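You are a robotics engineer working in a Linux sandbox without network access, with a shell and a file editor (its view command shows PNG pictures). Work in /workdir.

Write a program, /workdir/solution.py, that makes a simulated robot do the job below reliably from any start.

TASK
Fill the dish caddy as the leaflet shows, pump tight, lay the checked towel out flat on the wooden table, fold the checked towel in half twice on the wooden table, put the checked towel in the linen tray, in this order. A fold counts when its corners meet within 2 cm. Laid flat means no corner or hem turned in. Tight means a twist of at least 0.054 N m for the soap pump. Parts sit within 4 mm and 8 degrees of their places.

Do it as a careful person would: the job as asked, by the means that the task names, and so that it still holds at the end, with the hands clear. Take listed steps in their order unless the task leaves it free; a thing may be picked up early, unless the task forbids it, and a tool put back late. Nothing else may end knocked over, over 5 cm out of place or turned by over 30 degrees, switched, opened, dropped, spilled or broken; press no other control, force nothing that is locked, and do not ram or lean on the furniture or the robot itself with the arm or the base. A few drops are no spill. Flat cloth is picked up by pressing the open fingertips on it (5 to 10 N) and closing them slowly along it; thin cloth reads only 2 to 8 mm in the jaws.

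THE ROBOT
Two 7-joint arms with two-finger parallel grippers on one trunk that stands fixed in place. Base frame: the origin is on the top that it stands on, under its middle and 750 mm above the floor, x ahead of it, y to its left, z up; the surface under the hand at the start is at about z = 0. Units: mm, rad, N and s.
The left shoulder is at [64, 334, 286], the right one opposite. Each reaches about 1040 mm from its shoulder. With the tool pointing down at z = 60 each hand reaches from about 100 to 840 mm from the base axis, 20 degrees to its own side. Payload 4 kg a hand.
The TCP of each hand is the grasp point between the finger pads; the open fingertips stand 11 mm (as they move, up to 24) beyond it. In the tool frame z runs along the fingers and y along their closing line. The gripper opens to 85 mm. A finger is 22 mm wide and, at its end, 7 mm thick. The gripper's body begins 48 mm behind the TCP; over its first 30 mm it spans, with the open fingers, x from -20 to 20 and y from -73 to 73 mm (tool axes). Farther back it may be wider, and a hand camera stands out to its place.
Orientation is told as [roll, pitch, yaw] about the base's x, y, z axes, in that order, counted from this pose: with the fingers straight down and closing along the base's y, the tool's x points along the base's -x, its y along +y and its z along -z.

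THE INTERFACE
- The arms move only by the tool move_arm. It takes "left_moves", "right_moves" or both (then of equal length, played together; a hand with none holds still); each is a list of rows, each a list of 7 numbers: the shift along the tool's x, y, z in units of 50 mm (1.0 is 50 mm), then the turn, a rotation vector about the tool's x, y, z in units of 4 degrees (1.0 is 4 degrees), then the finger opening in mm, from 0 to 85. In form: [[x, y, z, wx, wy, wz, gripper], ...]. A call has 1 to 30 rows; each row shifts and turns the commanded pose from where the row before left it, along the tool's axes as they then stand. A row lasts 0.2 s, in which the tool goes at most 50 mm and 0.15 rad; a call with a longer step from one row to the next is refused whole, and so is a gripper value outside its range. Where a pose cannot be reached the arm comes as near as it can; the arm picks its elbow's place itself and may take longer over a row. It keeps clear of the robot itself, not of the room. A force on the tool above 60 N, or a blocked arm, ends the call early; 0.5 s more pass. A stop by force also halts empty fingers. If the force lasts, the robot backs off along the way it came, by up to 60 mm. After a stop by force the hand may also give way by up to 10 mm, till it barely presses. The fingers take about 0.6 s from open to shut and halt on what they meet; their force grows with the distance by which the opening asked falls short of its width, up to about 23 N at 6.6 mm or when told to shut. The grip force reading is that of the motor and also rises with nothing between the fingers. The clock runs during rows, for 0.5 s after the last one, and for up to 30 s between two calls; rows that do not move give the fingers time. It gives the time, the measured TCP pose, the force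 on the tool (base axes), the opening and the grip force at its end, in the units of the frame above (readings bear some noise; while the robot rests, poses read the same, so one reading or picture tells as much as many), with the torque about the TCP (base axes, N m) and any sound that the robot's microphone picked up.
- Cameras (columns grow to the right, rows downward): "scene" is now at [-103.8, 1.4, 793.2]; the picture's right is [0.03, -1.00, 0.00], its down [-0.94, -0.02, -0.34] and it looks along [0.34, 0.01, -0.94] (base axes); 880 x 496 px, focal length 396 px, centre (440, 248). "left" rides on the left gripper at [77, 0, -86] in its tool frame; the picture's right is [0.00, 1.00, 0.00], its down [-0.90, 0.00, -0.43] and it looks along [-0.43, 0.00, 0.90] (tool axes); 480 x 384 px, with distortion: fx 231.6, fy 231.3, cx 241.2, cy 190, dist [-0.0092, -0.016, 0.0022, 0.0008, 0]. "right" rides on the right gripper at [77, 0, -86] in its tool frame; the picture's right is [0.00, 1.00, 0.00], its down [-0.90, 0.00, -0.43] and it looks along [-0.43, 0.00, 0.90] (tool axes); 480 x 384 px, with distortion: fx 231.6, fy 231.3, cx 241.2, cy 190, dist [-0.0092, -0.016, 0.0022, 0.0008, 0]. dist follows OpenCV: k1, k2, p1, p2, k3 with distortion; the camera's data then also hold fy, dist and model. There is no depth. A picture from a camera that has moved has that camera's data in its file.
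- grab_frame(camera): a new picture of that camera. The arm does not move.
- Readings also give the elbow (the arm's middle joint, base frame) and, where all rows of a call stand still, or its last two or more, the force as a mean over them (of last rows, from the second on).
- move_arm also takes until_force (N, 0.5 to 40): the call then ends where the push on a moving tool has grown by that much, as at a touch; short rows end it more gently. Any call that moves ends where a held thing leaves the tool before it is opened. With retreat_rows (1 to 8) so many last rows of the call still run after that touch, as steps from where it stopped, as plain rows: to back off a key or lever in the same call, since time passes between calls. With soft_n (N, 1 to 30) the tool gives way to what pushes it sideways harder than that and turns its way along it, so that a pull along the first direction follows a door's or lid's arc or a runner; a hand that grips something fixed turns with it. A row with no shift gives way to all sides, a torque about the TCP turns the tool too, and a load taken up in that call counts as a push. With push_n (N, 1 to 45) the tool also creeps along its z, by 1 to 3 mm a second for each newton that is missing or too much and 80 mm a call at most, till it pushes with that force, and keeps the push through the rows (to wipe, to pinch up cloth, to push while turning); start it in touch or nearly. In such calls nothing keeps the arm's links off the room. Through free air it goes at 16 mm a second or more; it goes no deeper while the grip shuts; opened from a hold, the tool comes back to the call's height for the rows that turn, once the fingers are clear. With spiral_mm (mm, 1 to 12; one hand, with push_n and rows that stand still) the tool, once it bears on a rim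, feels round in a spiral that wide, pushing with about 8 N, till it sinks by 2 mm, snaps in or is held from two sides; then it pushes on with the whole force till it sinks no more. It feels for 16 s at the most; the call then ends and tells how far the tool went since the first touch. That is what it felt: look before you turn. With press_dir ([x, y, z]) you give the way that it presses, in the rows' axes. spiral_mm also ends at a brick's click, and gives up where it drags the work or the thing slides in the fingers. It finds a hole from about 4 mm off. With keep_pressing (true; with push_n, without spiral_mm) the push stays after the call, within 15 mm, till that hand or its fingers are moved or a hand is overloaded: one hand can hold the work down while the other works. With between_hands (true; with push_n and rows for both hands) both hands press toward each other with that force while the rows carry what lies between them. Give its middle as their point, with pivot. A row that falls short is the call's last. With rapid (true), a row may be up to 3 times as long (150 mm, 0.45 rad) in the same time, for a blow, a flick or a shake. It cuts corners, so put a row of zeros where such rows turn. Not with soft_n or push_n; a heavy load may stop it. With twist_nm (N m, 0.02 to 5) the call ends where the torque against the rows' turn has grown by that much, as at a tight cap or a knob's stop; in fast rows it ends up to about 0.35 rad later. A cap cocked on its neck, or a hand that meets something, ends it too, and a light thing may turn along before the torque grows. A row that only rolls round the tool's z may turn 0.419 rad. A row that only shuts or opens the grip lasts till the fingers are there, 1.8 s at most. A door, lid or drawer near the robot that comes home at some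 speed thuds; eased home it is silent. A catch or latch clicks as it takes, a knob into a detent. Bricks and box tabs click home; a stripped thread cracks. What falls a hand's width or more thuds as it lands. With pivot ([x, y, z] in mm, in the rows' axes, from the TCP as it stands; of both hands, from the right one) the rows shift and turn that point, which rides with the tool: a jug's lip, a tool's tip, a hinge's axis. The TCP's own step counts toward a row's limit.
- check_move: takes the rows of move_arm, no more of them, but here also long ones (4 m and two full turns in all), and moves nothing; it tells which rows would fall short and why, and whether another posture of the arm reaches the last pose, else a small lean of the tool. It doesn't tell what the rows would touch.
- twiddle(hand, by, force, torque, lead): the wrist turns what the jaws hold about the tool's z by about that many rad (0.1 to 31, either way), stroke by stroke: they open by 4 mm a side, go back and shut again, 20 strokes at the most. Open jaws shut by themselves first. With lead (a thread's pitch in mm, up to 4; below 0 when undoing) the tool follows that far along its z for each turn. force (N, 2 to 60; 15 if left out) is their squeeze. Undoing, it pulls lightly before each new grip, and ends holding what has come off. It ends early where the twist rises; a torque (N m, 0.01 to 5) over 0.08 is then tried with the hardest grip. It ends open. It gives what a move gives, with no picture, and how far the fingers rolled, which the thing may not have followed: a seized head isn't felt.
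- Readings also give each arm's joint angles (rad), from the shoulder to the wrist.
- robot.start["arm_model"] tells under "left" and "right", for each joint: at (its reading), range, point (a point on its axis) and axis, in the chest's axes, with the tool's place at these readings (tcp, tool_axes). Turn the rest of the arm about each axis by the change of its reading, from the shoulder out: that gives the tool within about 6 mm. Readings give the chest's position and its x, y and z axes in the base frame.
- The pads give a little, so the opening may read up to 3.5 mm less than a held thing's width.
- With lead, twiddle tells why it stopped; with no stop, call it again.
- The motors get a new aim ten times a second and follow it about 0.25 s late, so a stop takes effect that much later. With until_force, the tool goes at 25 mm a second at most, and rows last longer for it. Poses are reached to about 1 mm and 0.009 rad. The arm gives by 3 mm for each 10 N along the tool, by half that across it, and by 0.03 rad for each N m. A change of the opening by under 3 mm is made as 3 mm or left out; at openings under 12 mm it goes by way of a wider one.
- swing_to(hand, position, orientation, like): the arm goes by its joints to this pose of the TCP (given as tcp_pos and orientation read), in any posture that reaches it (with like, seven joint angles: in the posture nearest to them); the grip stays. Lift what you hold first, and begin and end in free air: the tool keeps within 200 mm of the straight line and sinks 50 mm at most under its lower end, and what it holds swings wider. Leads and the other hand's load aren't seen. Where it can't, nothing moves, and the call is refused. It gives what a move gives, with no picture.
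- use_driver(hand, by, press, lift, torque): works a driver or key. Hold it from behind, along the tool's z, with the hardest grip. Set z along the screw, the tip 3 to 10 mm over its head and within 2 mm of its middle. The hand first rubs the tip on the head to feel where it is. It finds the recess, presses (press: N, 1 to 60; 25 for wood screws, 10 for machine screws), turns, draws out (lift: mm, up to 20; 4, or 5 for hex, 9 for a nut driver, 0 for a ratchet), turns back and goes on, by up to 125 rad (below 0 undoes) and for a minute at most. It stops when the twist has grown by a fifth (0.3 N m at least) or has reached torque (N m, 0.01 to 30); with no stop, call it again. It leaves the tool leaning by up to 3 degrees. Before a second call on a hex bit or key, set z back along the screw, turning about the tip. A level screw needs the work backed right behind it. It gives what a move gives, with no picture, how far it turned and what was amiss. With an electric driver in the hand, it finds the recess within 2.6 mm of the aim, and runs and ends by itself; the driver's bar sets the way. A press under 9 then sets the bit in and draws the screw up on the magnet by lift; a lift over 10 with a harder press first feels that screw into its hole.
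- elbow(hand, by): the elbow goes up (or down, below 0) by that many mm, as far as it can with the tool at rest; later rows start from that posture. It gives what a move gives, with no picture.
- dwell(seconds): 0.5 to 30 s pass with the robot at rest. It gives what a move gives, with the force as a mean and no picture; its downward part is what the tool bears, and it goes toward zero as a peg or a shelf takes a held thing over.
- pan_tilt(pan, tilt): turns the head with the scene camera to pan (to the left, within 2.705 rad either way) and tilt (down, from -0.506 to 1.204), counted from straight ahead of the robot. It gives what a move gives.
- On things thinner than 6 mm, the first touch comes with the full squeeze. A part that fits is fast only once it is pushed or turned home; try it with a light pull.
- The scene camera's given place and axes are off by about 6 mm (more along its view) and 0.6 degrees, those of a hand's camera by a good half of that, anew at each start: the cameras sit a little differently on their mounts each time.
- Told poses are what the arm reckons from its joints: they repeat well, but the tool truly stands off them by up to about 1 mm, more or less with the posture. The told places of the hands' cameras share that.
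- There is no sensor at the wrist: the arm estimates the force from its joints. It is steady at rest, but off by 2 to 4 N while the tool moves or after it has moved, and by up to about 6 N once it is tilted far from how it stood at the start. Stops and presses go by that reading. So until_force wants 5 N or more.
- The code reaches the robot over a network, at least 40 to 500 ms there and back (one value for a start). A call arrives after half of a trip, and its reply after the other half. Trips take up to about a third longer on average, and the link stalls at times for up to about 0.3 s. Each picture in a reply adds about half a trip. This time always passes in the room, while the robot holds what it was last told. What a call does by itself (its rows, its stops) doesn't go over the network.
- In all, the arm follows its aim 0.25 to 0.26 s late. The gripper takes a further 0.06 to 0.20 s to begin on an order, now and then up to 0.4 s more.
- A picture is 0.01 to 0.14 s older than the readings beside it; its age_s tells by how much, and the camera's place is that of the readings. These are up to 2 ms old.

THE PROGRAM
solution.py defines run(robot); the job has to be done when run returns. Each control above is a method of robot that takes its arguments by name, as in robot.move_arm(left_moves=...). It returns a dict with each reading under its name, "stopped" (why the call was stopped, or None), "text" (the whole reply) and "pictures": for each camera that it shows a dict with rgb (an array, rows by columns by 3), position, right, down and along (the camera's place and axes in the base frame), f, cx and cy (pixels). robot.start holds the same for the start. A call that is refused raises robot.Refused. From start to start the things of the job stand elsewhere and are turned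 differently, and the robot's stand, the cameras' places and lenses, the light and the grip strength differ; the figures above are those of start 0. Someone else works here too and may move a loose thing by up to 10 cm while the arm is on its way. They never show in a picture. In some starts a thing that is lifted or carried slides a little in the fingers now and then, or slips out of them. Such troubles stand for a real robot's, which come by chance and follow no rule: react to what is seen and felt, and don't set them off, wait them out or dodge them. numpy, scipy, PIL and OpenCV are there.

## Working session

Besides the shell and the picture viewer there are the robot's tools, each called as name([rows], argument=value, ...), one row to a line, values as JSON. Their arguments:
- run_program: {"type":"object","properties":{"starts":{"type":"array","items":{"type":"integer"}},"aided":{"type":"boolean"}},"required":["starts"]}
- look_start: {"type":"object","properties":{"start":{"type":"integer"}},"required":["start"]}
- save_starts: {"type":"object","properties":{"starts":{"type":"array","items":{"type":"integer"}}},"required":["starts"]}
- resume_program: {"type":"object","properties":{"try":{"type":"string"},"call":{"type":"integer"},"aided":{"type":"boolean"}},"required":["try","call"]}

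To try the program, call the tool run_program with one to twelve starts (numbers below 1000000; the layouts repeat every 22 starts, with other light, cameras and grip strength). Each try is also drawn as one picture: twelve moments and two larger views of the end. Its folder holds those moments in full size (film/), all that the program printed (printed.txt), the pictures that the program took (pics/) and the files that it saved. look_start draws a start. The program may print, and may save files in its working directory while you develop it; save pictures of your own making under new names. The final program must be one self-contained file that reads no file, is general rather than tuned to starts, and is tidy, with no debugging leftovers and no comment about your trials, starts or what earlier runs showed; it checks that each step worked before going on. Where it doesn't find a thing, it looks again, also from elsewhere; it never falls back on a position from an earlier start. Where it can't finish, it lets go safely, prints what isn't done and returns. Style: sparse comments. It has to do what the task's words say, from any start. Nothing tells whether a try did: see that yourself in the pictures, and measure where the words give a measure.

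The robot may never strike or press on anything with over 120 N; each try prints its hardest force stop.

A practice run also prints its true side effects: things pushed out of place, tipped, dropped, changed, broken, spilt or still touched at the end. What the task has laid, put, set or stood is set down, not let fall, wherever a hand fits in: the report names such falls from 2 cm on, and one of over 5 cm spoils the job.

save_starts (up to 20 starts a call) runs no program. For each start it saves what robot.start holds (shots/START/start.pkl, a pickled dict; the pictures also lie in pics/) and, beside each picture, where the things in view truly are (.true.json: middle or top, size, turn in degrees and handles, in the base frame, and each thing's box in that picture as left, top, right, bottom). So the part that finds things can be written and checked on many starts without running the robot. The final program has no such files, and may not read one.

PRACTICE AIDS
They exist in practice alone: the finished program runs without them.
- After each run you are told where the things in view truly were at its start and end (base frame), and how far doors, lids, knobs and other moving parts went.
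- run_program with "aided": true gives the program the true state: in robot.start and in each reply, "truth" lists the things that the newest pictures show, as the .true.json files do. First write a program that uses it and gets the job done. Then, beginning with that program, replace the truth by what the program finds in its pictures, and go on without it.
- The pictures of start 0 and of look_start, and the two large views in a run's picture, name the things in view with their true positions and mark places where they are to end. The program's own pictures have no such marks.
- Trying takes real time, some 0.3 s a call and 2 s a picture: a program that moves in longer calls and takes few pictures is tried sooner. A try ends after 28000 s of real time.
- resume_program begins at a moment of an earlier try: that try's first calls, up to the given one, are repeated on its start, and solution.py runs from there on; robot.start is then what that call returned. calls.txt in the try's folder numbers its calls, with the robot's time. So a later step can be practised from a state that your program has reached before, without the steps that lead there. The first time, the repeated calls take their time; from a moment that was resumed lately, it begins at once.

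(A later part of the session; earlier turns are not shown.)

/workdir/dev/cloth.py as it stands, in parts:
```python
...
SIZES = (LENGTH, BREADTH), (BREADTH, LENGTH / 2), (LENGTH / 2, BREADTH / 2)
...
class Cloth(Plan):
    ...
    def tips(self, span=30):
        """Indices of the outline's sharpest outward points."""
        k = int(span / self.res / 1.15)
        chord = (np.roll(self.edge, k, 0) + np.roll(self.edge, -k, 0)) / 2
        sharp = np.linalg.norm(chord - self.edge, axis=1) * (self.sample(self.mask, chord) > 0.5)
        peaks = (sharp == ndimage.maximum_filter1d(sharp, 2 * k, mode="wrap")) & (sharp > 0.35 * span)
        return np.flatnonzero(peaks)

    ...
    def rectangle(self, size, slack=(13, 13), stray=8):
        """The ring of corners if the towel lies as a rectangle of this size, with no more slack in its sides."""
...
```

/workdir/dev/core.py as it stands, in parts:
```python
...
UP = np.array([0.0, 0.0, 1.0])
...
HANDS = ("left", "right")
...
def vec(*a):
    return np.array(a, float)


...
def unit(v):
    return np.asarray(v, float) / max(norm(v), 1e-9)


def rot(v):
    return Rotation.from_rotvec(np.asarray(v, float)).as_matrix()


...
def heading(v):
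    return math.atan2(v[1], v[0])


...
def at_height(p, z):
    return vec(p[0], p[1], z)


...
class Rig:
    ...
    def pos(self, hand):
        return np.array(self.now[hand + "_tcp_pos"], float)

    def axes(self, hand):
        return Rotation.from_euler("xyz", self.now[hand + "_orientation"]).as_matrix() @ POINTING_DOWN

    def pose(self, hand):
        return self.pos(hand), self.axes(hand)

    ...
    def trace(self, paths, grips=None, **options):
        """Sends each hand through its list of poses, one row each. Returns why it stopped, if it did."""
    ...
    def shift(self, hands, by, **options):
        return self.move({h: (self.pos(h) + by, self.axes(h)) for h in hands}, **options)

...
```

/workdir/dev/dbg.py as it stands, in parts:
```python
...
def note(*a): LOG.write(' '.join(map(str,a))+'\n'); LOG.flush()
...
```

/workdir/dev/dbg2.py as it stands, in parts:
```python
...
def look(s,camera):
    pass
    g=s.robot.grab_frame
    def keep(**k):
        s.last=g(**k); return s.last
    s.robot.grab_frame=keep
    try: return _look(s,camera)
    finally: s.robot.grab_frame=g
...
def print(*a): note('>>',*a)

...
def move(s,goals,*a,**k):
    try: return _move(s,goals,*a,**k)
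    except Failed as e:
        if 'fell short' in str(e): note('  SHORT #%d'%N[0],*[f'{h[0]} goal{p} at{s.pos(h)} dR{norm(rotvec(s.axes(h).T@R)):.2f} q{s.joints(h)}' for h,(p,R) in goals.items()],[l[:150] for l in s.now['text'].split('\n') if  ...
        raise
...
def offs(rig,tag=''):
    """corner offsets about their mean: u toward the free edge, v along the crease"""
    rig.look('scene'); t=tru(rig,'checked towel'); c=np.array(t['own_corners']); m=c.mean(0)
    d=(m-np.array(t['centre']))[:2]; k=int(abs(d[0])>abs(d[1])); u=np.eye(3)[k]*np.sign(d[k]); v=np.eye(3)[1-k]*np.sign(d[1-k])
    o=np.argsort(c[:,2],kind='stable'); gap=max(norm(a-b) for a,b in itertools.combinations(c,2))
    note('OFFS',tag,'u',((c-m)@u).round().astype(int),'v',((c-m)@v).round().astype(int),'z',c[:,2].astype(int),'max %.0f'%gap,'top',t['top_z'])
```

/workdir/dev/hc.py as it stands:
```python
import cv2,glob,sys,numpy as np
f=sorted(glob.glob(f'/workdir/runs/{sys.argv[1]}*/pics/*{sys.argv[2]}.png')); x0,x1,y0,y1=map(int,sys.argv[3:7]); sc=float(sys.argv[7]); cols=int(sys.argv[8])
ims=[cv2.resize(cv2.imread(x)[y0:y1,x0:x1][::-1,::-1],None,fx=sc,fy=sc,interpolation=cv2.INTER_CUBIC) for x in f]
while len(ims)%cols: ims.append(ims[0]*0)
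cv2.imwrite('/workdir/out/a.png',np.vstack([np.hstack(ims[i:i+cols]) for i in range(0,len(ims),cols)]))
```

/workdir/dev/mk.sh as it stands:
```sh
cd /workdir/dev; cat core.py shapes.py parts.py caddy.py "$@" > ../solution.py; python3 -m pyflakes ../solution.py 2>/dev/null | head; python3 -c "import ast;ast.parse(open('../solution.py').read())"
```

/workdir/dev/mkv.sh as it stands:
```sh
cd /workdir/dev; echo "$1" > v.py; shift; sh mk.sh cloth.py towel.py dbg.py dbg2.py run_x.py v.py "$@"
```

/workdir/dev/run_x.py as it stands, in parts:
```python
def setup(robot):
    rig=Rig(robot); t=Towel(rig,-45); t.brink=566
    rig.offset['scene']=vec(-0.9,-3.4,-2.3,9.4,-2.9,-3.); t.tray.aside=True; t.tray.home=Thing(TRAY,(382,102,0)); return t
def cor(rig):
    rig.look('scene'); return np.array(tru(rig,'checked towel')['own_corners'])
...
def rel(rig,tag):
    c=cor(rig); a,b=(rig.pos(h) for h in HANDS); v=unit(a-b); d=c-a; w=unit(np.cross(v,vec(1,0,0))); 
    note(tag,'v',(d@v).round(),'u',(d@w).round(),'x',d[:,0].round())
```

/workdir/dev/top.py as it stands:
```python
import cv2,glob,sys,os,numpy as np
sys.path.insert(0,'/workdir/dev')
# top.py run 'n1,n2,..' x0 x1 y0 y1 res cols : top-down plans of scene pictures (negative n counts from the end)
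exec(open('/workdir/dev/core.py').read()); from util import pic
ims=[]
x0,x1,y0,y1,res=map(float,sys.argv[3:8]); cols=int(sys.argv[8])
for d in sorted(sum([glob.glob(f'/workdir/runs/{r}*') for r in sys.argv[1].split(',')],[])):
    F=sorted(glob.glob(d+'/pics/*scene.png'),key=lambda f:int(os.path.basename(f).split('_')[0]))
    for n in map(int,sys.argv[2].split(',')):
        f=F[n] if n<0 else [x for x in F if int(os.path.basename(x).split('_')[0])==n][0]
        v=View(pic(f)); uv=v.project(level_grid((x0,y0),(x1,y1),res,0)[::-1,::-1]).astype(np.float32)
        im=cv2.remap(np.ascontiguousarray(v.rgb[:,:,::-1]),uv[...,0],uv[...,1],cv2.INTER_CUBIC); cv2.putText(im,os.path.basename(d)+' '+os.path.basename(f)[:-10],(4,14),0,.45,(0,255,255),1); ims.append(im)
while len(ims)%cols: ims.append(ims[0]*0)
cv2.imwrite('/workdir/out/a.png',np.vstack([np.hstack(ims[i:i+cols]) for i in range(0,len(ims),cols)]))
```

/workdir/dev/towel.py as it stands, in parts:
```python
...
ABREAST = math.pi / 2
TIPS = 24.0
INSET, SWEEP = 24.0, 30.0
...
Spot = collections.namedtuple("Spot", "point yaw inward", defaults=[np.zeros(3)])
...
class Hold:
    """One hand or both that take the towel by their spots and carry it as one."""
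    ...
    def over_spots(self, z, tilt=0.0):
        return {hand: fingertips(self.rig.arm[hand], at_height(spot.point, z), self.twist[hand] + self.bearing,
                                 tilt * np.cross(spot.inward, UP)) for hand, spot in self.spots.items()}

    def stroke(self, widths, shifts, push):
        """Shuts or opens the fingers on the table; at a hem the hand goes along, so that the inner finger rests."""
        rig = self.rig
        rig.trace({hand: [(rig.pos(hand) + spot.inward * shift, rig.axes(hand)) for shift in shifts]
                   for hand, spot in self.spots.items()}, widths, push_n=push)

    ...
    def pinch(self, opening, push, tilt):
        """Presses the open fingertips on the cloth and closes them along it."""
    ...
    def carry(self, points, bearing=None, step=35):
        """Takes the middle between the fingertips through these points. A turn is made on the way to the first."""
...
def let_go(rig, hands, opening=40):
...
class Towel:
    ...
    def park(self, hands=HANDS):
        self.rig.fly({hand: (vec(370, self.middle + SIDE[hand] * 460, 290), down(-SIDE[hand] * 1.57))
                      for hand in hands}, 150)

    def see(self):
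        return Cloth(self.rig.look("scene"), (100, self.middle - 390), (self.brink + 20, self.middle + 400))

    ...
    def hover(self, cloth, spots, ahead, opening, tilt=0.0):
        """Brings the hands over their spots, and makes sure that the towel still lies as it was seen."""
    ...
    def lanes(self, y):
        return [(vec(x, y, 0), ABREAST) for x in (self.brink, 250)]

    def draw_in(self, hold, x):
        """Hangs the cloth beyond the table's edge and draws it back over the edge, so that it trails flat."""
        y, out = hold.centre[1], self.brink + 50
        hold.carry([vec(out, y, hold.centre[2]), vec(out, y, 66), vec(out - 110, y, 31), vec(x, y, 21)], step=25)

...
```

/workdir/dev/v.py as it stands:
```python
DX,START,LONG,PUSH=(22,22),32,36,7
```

```bash
cd /workdir; grep -v '^chk\|^moved? 0.00\|^see\|^rect' runs/068*/log.txt | cut -c1-220; python3 dev/top.py 068 -1 320 580 -400 -60 0.7 1
```

```text
OFFS laid u [-2  1 -5  5] v [ 13   3  -3 -12] z [ 7  6  1 11] max 26 top 26.0
OFFS released u [-2  1 -5  5] v [ 13   3  -3 -12] z [ 7  6  1 11] max 26 top 26.0
z [ 399.7 -161.3   28. ] [0.9 0.8 6.4]
OFFS stroked u [-2  2 -4  4] v [ 13   3  -3 -12] z [ 6  5  1 11] max 26 top 21.0
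z [ 399.4 -161.5   27.6] [0.1 1.9 6.9]
OFFS stroked u [-1  1 -5  4] v [ 14   2  -4 -12] z [ 7  5  1 11] max 27 top 21.0
[[530.0, -48.0, 7.0], [532.0, -59.0, 5.0], [526.0, -65.0, 1.0], [535.0, -74.0, 11.0]]
OFFS fold2 u [-1  1 -5  4] v [ 14   2  -4 -12] z [ 7  5  1 11] max 27 top 21.0
```

View /workdir/out/a.png

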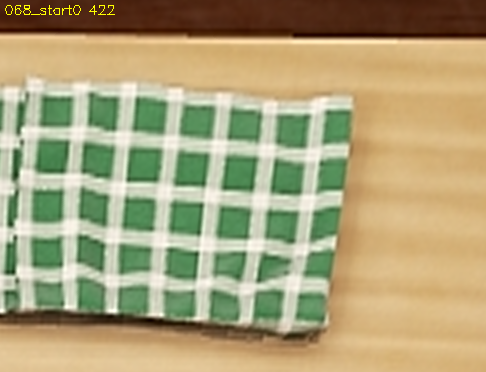

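resume_program(try="065_start0", call=346, aided=true)

```text
start 0: the program ran to its end; ended at 685 s after 22 calls; force stops 0; side effects: towel tray was pushed out of place; picture: runs/069_start0/film.png
truly, at the start (base frame, mm): drip cup middle [484.0, -642.0, 23.0], turned -109.0 degrees; palm brush middle [516.0, -540.0, 41.0], turned -167.0 degrees; dish sponge middle [353.0, -680.0, 32.0], turned -57.0 degrees; soap flask middle [346.0, -587.0, 57.0], turned 87.0 degrees; soap pump middle [433.0, -488.0, 20.0], turned -148.0 degrees; checked towel middle [363.0, -236.0, 21.0], its own corners [[432.0, -297.0, 1.0], [440.0, -201.0, 21.0], [220.0, -204.0, 1.0], [291.0, -288.0, 1.0]], 20% lying open; wooden table top [165.0, -230.0, 0.0], turned -90.0 degrees; towel tray top [382.0, 102.0, 4.0], turned 89.0 degrees; linen tray middle [382.0, 102.0, 14.0], turned 89.0 degrees; caddy board middle [365.0, -560.0, 35.0], turned 90.0 degrees; dish caddy middle [260.0, -560.0, 22.0], turned 90.0 degrees
truly, at the end (base frame, mm): drip cup middle [484.0, -642.0, 23.0], turned -109.0 degrees; palm brush middle [516.0, -540.0, 41.0], turned -167.0 degrees; dish sponge middle [353.0, -680.0, 32.0], turned -57.0 degrees; soap flask middle [346.0, -587.0, 57.0], turned 87.0 degrees; soap pump middle [433.0, -488.0, 20.0], turned -148.0 degrees; checked towel middle [441.0, -222.0, 4.0], its own corners [[514.0, -92.0, 3.0], [519.0, -103.0, 4.0], [513.0, -110.0, 1.0], [512.0, -99.0, 11.0]], 26% lying open; wooden table top [165.0, -230.0, 0.0], turned -90.0 degrees; towel tray top [386.0, 370.0, 4.0], turned 90.0 degrees; caddy board middle [365.0, -560.0, 35.0], turned 90.0 degrees; linen tray middle [386.0, 370.0, 14.0], turned 90.0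 degrees; dish caddy middle [260.0, -560.0, 22.0], turned 90.0 degrees; caddy leaflet middle [35.0, -664.0, 133.0], turned 89.0 degrees
```

```bash
cd /workdir; grep -v '^chk\|^moved? 0.00\|^see\|^rect' runs/069*/log.txt | cut -c1-220; python3 dev/top.py 069 -1 320 580 -400 -60 0.7 1
```

```text
OFFS laid u [-2  1 -4  5] v [ 13   3  -4 -13] z [ 7  5  1 11] max 27 top 28.0
OFFS released u [-2  1 -4  5] v [ 13   3  -4 -13] z [ 7  5  1 11] max 27 top 28.0
z [ 398.8 -160.7   28. ] [ 1.3 -0.1  6.5]
OFFS stroked u [-1  3 -3  1] v [11  0 -6 -5] z [ 6  5  1 11] max 18 top 27.0
z [ 399.5 -161.1   27.9] [-0.6  2.   4.1]
OFFS stroked u [ 0  4 -2 -2] v [ 9 -2 -9  2] z [ 3  4  1 11] max 18 top 28.0
[[514.0, -92.0, 3.0], [519.0, -103.0, 4.0], [513.0, -110.0, 1.0], [512.0, -99.0, 11.0]]
OFFS fold2 u [ 0  4 -2 -2] v [ 9 -2 -9  2] z [ 3  4  1 11] max 18 top 23.0
```

View /workdir/out/a.png

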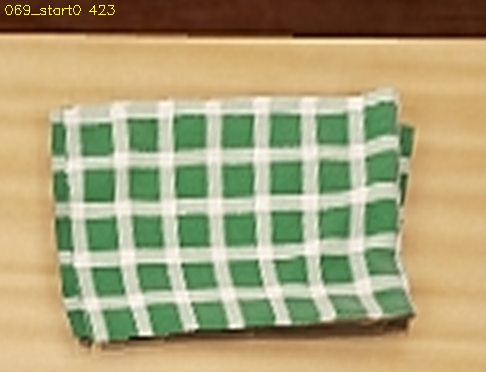

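```bash
cd /workdir/dev; cat > e2.py <<'E'
def run(robot):
    t=setup(robot); rig=t.rig; y=t.middle-185; drop=164
    t.park(); cloth=t.see(); ring=cloth.rectangle(SIZES[1],(25,25),14)
    near, far = sorted(((ring[0] + ring[1]) / 2, (ring[2] + ring[3]) / 2), key=lambda p: p[0] + 0.5 * p[1]); way=unit(far-near)
    hold=t.hover(cloth,{"left": Spot(far - INB * way, heading(way)), "right": Spot(near + INA * way, heading(way))},t.lanes(y),38)
    peel=Hold(rig,{"left": Spot(far - 16 * way, heading(way))}); peel.twist={'left':hold.twist['left']+hold.bearing}
    peel.pinch(38,8,0)
    peel.carry([peel.centre-BACK*way, at_height(peel.centre-BACK*way,12)],step=15); let_go(rig,['left'],38)
    rig.move(hold.over_spots(60))
    try: hold.pinch(38,8,0)
    except Failed: return
    hold.half+=1
    hold.carry([at_height(hold.centre, drop + 36)], step=25)
    hold.carry([vec(480, y, drop + 36)], ABREAST, step=25); rel(rig,'hang'); rig.look('right')
    t.draw_in(hold, t.brink - drop - 5)
    hold.carry([vec(t.brink - drop - 25, y, 11)], step=8); offs(rig,'laid')
    p=rig.pos('left'); yaw=heading(-rig.axes('left')[:,0]); v=vec(0,1,0)
    let_go(rig,['left'],26)
    for dx in (22,22):
        one=Hold(rig,{'left':Spot(at_height(p,0)+vec(dx,-32,0),yaw,v)}); one.twist={'left':yaw}
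        rig.grip['left']=14; rig.move(one.over_spots(60)); rig.move(one.over_spots(13))
        one.stroke([14]*7,[0]*7,7)
        one.stroke([14]*8,np.linspace(0,36,8),7); rig.shift(['left'],50*UP); offs(rig,'stroked')
    let_go(rig,['right']); t.park(); offs(rig,'fold2')
E
sh mkv.sh "INB,INA,BACK=23,6,48" e2.py
```

```text
(no output)
```

resume_program(try="048_start0", call=307, aided=true)

```text
start 0: the program ran to its end; ended at 679 s after 43 calls; force stops 0; side effects: towel tray was pushed out of place; picture: runs/070_start0/film.png
truly, at the start (base frame, mm): drip cup middle [484.0, -642.0, 23.0], turned -109.0 degrees; palm brush middle [516.0, -540.0, 41.0], turned -167.0 degrees; dish sponge middle [353.0, -680.0, 32.0], turned -57.0 degrees; soap flask middle [346.0, -587.0, 57.0], turned 87.0 degrees; soap pump middle [433.0, -488.0, 20.0], turned -148.0 degrees; checked towel middle [363.0, -236.0, 21.0], its own corners [[432.0, -297.0, 1.0], [440.0, -201.0, 21.0], [220.0, -204.0, 1.0], [291.0, -288.0, 1.0]], 20% lying open; wooden table top [165.0, -230.0, 0.0], turned -90.0 degrees; towel tray top [382.0, 102.0, 4.0], turned 89.0 degrees; linen tray middle [382.0, 102.0, 14.0], turned 89.0 degrees; caddy board middle [365.0, -560.0, 35.0], turned 90.0 degrees; dish caddy middle [260.0, -560.0, 22.0], turned 90.0 degrees
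truly, at the end (base frame, mm): drip cup middle [484.0, -642.0, 23.0], turned -109.0 degrees; palm brush middle [516.0, -540.0, 41.0], turned -167.0 degrees; dish sponge middle [353.0, -680.0, 32.0], turned -57.0 degrees; soap flask middle [346.0, -587.0, 57.0], turned 87.0 degrees; soap pump middle [433.0, -488.0, 20.0], turned -148.0 degrees; checked towel middle [442.0, -216.0, 5.0], its own corners [[519.0, -86.0, 5.0], [523.0, -102.0, 3.0], [504.0, -104.0, 1.0], [533.0, -105.0, 7.0]], 27% lying open; wooden table top [165.0, -230.0, 0.0], turned -90.0 degrees; towel tray top [386.0, 370.0, 4.0], turned 90.0 degrees; linen tray middle [386.0, 370.0, 14.0], turned 90.0 degrees; caddy board middle [365.0, -560.0, 35.0], turned 90.0 degrees; dish caddy middle [260.0, -560.0, 22.0], turned 90.0 degrees; caddy leaflet middle [35.0, -664.0, 133.0], turned 89.0 degrees
```

```bash
cd /workdir/dev; sh mkv.sh "INB,INA,BACK=23,48,48" e2.py
```

```text
(no output)
```

resume_program(try="048_start0", call=307, aided=true)

```text
start 0: the program crashed; ended at 619 s after 12 calls; force stops 0; side effects: towel tray was pushed out of place; picture: runs/071_start0/film.png
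truly, at the start (base frame, mm): drip cup middle [484.0, -642.0, 23.0], turned -109.0 degrees; palm brush middle [516.0, -540.0, 41.0], turned -167.0 degrees; dish sponge middle [353.0, -680.0, 32.0], turned -57.0 degrees; soap flask middle [346.0, -587.0, 57.0], turned 87.0 degrees; soap pump middle [433.0, -488.0, 20.0], turned -148.0 degrees; checked towel middle [363.0, -236.0, 21.0], its own corners [[432.0, -297.0, 1.0], [440.0, -201.0, 21.0], [220.0, -204.0, 1.0], [291.0, -288.0, 1.0]], 20% lying open; wooden table top [165.0, -230.0, 0.0], turned -90.0 degrees; towel tray top [382.0, 102.0, 4.0], turned 89.0 degrees; linen tray middle [382.0, 102.0, 14.0], turned 89.0 degrees; caddy board middle [365.0, -560.0, 35.0], turned 90.0 degrees; dish caddy middle [260.0, -560.0, 22.0], turned 90.0 degrees
truly, at the end (base frame, mm): palm brush middle [516.0, -540.0, 41.0], turned -167.0 degrees; soap pump middle [433.0, -488.0, 20.0], turned -148.0 degrees; checked towel middle [408.0, -46.0, 4.0], its own corners [[525.0, -208.0, 1.0], [526.0, 115.0, 1.0], [536.0, 85.0, 3.0], [532.0, -172.0, 9.0]], 49% lying open; wooden table top [165.0, -230.0, 0.0], turned -90.0 degrees; towel tray top [386.0, 370.0, 4.0], turned 90.0 degrees; linen tray middle [386.0, 370.0, 14.0], turned 90.0 degrees
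Traceback (most recent call last):
  File "solution.py", line 1975, in run
    peel.carry([peel.centre-BACK*way, at_height(peel.centre-BACK*way,12)],step=15); let_go(rig,['left'],38)
                                                                                    ~~~~~~^^^^^^^^^^^^^^^^^
  File "solution.py", line 1572, in let_go
    rig.shift(hands, 70 * UP, step=25)
    ~~~~~~~~~^^^^^^^^^^^^^^^^^^^^^^^^^
  File "solution.py", line 333, in shift
    return self.move({h: (self.pos(h) + by, self.axes(h)) for h in hands}, **options)
           ~~~~~~~~~^^^^^^^^^^^^^^^^^^^^^^^^^^^^^^^^^^^^^^^^^^^^^^^^^^^^^^^^^^^^^^^^^
  File "solution.py", line 1896, in move
    try: return _move(s,goals,*a,**k)
                ~~~~~^^^^^^^^^^^^^^^^
  File "solution.py", line 329, in move
    raise Failed(f"the {hand} hand fell short of its goal")
<run_path>.Failed: the left hand fell short of its goal
```

```bash
cd /workdir; cat > dev/two.py <<'E'
import sys,subprocess,cv2,numpy as np
ims=[]
for r in sys.argv[1:]:
    subprocess.run(f"grep -v '^chk\\|^moved? 0.00\\|^see\\|^rect' /workdir/runs/{r}*/log.txt | cut -c1-200; python3 /workdir/dev/top.py {r} -1 320 580 -400 -60 0.85 1 >/dev/null",shell=True); ims.append(cv2.imread('/workdir/out/a.png')); print('--')
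cv2.imwrite('/workdir/out/a.png',np.hstack(ims))
E
python3 dev/two.py 070 071
```

```text
pinch #9 l[512. -44.] y180 w2.4/22.5
pinch #17 l[505. -44.] y180 w2.4/18.9 r[290. -44.] y180 w2.4/5.1
hang v [26. 16.  9. -9.] u [173. 178. 159. 184.] x [ 3.  0. -3. 12.]
OFFS laid u [ -4   2 -18  20] v [ 18   2   0 -20] z [5 3 1 5] max 44 top 29.0
OFFS stroked u [ -2   2 -18  18] v [ 16   0  -2 -15] z [5 3 1 6] max 38 top 29.0
OFFS stroked u [ -1   3 -16  13] v [13 -3 -5 -6] z [5 3 1 6] max 29 top 27.0
OFFS fold2 u [ -1   3 -16  13] v [13 -3 -5 -6] z [5 3 1 7] max 30 top 26.0
pinch #9 l[512. -44.] y180 w2.4/23.1
  SHORT #12 l goal[466.1 -45.5 105.3] at[465.  -41.   89.4] dR0.02 q[ 0.8  0.8  0.1  1.4 -0.1  0.9 -0.7] ["left joints allow a turn about the tool's z of: [4.538, -1.745]"]
--
--
```

View /workdir/out/a.png

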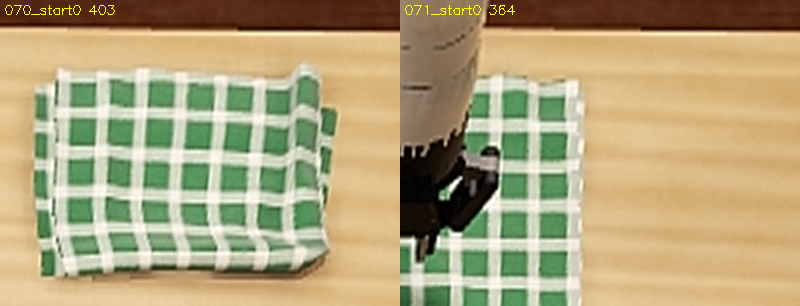

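```bash
cd /workdir; python3 dev/hc.py 070 right 120 360 110 384 2.2 1; cp out/a.png out/b.png; python3 dev/hc.py 065 left 120 360 110 384 2.2 8; python3 - <<'E'
import cv2,numpy as np
a=cv2.imread('/workdir/out/a.png'); b=cv2.imread('/workdir/out/b.png'); w=b.shape[1]
cv2.imwrite('/workdir/out/a.png',np.hstack([b,a[:,6*w:7*w]]))
E
```

```text
(no output)
```

View /workdir/out/a.png

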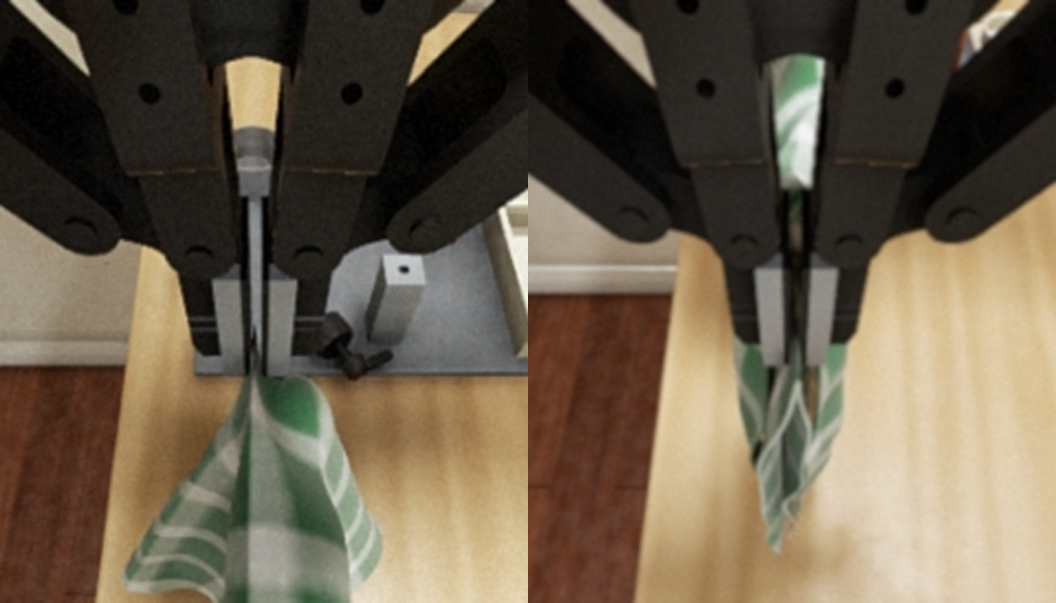

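```bash
cd /workdir/dev; cat > e4.py <<'E'
def run(robot):
    t=setup(robot); rig=t.rig
    t.park(); cloth=t.see(); ring=cloth.rectangle(SIZES[1],(25,25),14)
    left=sorted(sorted(ring,key=lambda p:-p[1])[:2],key=lambda p:p[0]); right=sorted(sorted(ring,key=lambda p:p[1])[:2],key=lambda p:p[0])
    v=unit(left[1]-left[0]); u=np.cross(v,UP); note(left,right,u,v)
    spots={'left':Spot(left[1]-INSET*v+IN*u,heading(u),-v),'right':Spot(left[0]+INSET*v+IN*u,heading(u),v)}
    hold=t.hover(cloth,spots,[((right[0]+right[1])/2,heading(v))],36)
    note('twist',hold.twist,hold.bearing)
    hold.pinch(36,8,0); note(cor(rig).tolist())
    a=at_height(hold.centre,0); b=at_height((right[0]+right[1])/2-SHORT*u,0); b=a+u*((b-a)@u)
    P={h:rig.pose(h) for h in HANDS}; tips={h:P[h][0]+TIPS*P[h][1][:,2] for h in HANDS}
    path={h:[] for h in HANDS}
    for s in np.linspace(0,1,17)[1:]:
        c=a+(b-a)*s; z=max(28*(1-s)+14*s, PEAK*math.sin(math.pi*s)**0.8 if s<1 else 0); Q=rot(np.cross(UP,u)*LEAN*s)
        for h in HANDS:
            R=Q@P[h][1]; path[h].append((at_height(tips[h]+c-a,z)-TIPS*R[:,2],R))
    rig.trace(path); note('over',cor(rig).tolist(),[rig.pos(h)-path[h][-1][0] for h in HANDS]); rig.look('left')
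    let_go(rig,HANDS,36); rig.look('left'); t.park(); note(cor(rig).tolist())
E
sh mkv.sh "IN,SHORT,PEAK,LEAN=12,33,100,0" e4.py
```

```text
(no output)
```

resume_program(try="048_start0", call=307, aided=true)

```text
start 0: the program crashed; ended at 617 s after 9 calls; force stops 0; side effects: towel tray was pushed out of place; green towel is still touched; picture: runs/072_start0/film.png
truly, at the start (base frame, mm): drip cup middle [484.0, -642.0, 23.0], turned -109.0 degrees; palm brush middle [516.0, -540.0, 41.0], turned -167.0 degrees; dish sponge middle [353.0, -680.0, 32.0], turned -57.0 degrees; soap flask middle [346.0, -587.0, 57.0], turned 87.0 degrees; soap pump middle [433.0, -488.0, 20.0], turned -148.0 degrees; checked towel middle [363.0, -236.0, 21.0], its own corners [[432.0, -297.0, 1.0], [440.0, -201.0, 21.0], [220.0, -204.0, 1.0], [291.0, -288.0, 1.0]], 20% lying open; wooden table top [165.0, -230.0, 0.0], turned -90.0 degrees; towel tray top [382.0, 102.0, 4.0], turned 89.0 degrees; linen tray middle [382.0, 102.0, 14.0], turned 89.0 degrees; caddy board middle [365.0, -560.0, 35.0], turned 90.0 degrees; dish caddy middle [260.0, -560.0, 22.0], turned 90.0 degrees
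truly, at the end (base frame, mm): drip cup middle [484.0, -642.0, 23.0], turned -109.0 degrees; dish sponge middle [353.0, -680.0, 32.0], turned -57.0 degrees; soap flask middle [346.0, -587.0, 57.0], turned 87.0 degrees; checked towel middle [411.0, -40.0, 4.0], its own corners [[525.0, -207.0, 1.0], [523.0, 119.0, 1.0], [491.0, 124.0, 24.0], [530.0, -200.0, 8.0]], 49% lying open; wooden table top [165.0, -230.0, 0.0], turned -90.0 degrees; towel tray top [386.0, 370.0, 4.0], turned 90.0 degrees; linen tray middle [386.0, 370.0, 14.0], turned 90.0 degrees
Traceback (most recent call last):
  File "solution.py", line 1976, in run
    hold.pinch(36,8,0); note(cor(rig).tolist())
    ~~~~~~~~~~^^^^^^^^
  File "solution.py", line 1885, in pinch
    try: return _pinch(s,*a)
                ~~~~~~^^^^^^
  File "solution.py", line 1526, in pinch
    self.carry([at_height(self.centre, 28)], step=12)
    ~~~~~~~~~~^^^^^^^^^^^^^^^^^^^^^^^^^^^^^^^^^^^^^^^
  File "solution.py", line 1547, in carry
    stopped = rig.trace({hand: path[1:] for hand, path in paths.items()})
  File "solution.py", line 295, in trace
    stopped = self.call("move_arm", **{h + "_moves": r[i:i + 30] for h, r in rows.items()}, **options)
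  File "solution.py", line 1822, in g
    r=f(self,*a,**k)
  File "solution.py", line 272, in call
    raise Slipped(stopped)
<run_path>.Slipped: stopped in row 3 (right hand): the held thing left the tool; the commanded pose is now the measured one
```

```bash
cd /workdir; grep -v '^chk\|^moved? 0.00\|^see\|^rect' runs/072*/log.txt | cut -c1-260; python3 dev/top.py 072 -1 240 580 -280 140 0.7 1
```

```text
[array([284.2, 123.6,   2. ]), array([529.8, 122.2,   2. ])] [array([ 282.8, -211.5,    2. ]), array([ 526.4, -210.4,    2. ])] [-0. -1.  0.] [ 1. -0.  0.]
twist {'left': -1.5707963267948966, 'right': -1.5707963267948966} -0.005856972017829102
pinch #8 l[506. 110.] y-90 w2.4/22.7 r[308. 111.] y-90 w0.0/16.6
```

View /workdir/out/a.png

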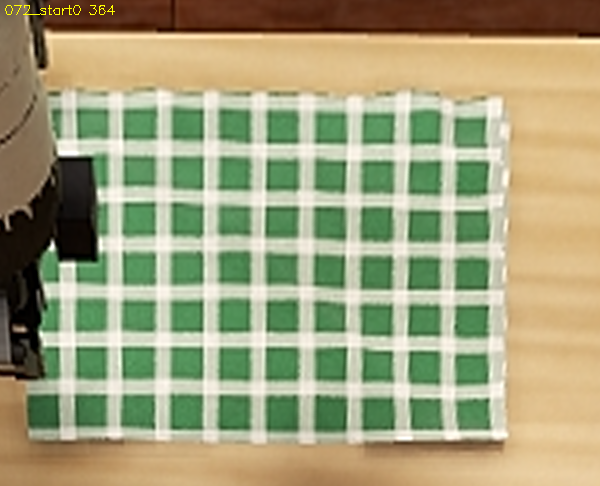

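```bash
cd /workdir/dev; sed -i "s/'right':Spot(left\[0\]+INSET\*v+IN\*u/'right':Spot(left[0]+9*v+(IN+4)*u/" e4.py; sh mkv.sh "IN,SHORT,PEAK,LEAN=12,33,100,0" e4.py
```

```text
(no output)
```

resume_program(try="048_start0", call=307, aided=true)

```text
start 0: the program ran to its end; ended at 633 s after 19 calls; force stops 0; side effects: towel tray was pushed out of place; picture: runs/073_start0/film.png
truly, at the start (base frame, mm): drip cup middle [484.0, -642.0, 23.0], turned -109.0 degrees; palm brush middle [516.0, -540.0, 41.0], turned -167.0 degrees; dish sponge middle [353.0, -680.0, 32.0], turned -57.0 degrees; soap flask middle [346.0, -587.0, 57.0], turned 87.0 degrees; soap pump middle [433.0, -488.0, 20.0], turned -148.0 degrees; checked towel middle [363.0, -236.0, 21.0], its own corners [[432.0, -297.0, 1.0], [440.0, -201.0, 21.0], [220.0, -204.0, 1.0], [291.0, -288.0, 1.0]], 20% lying open; wooden table top [165.0, -230.0, 0.0], turned -90.0 degrees; towel tray top [382.0, 102.0, 4.0], turned 89.0 degrees; linen tray middle [382.0, 102.0, 14.0], turned 89.0 degrees; caddy board middle [365.0, -560.0, 35.0], turned 90.0 degrees; dish caddy middle [260.0, -560.0, 22.0], turned 90.0 degrees
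truly, at the end (base frame, mm): drip cup middle [484.0, -642.0, 23.0], turned -109.0 degrees; palm brush middle [516.0, -540.0, 41.0], turned -167.0 degrees; dish sponge middle [353.0, -680.0, 32.0], turned -57.0 degrees; soap flask middle [346.0, -587.0, 57.0], turned 87.0 degrees; soap pump middle [433.0, -488.0, 20.0], turned -148.0 degrees; checked towel middle [407.0, -150.0, 6.0], its own corners [[531.0, -205.0, 1.0], [509.0, -164.0, 23.0], [517.0, -158.0, 27.0], [535.0, -200.0, 9.0]], 23% lying open; wooden table top [165.0, -230.0, 0.0], turned -90.0 degrees; towel tray top [386.0, 370.0, 4.0], turned 90.0 degrees; linen tray middle [386.0, 370.0, 14.0], turned 90.0 degrees; caddy board middle [365.0, -560.0, 35.0], turned 90.0 degrees; dish caddy middle [260.0, -560.0, 22.0], turned 90.0 degrees; caddy leaflet middle [35.0, -664.0, 133.0], turned 89.0 degrees
```

```bash
cd /workdir; grep -v '^chk\|^moved? 0.00\|^see\|^rect' runs/073*/log.txt | cut -c1-260; python3 dev/top.py 073 -1 240 580 -280 140 0.7 1
```

```text
[array([284.2, 123.6,   2. ]), array([529.8, 122.2,   2. ])] [array([ 282.8, -211.5,    2. ]), array([ 526.4, -210.4,    2. ])] [-0. -1.  0.] [ 1. -0.  0.]
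twist {'left': -1.5896100868257192, 'right': -1.5896100868257192} 0.01295678801299345
pinch #9 l[506. 110.] y-90 w3.3/4.2 r[293. 108.] y-90 w2.4/22.6
[[528.0, -202.0, 1.0], [490.0, 118.0, 23.0], [491.0, 123.0, 20.0], [531.0, -196.0, 8.0]]
over [[531.0, -204.0, 1.0], [486.0, -168.0, 14.0], [487.0, -164.0, 11.0], [534.0, -199.0, 8.0]] [array([-1.4,  0.8, -0.1]), array([-0.7, -0.2,  1. ])]
[[531.0, -205.0, 1.0], [509.0, -164.0, 23.0], [517.0, -158.0, 27.0], [535.0, -200.0, 9.0]]
```

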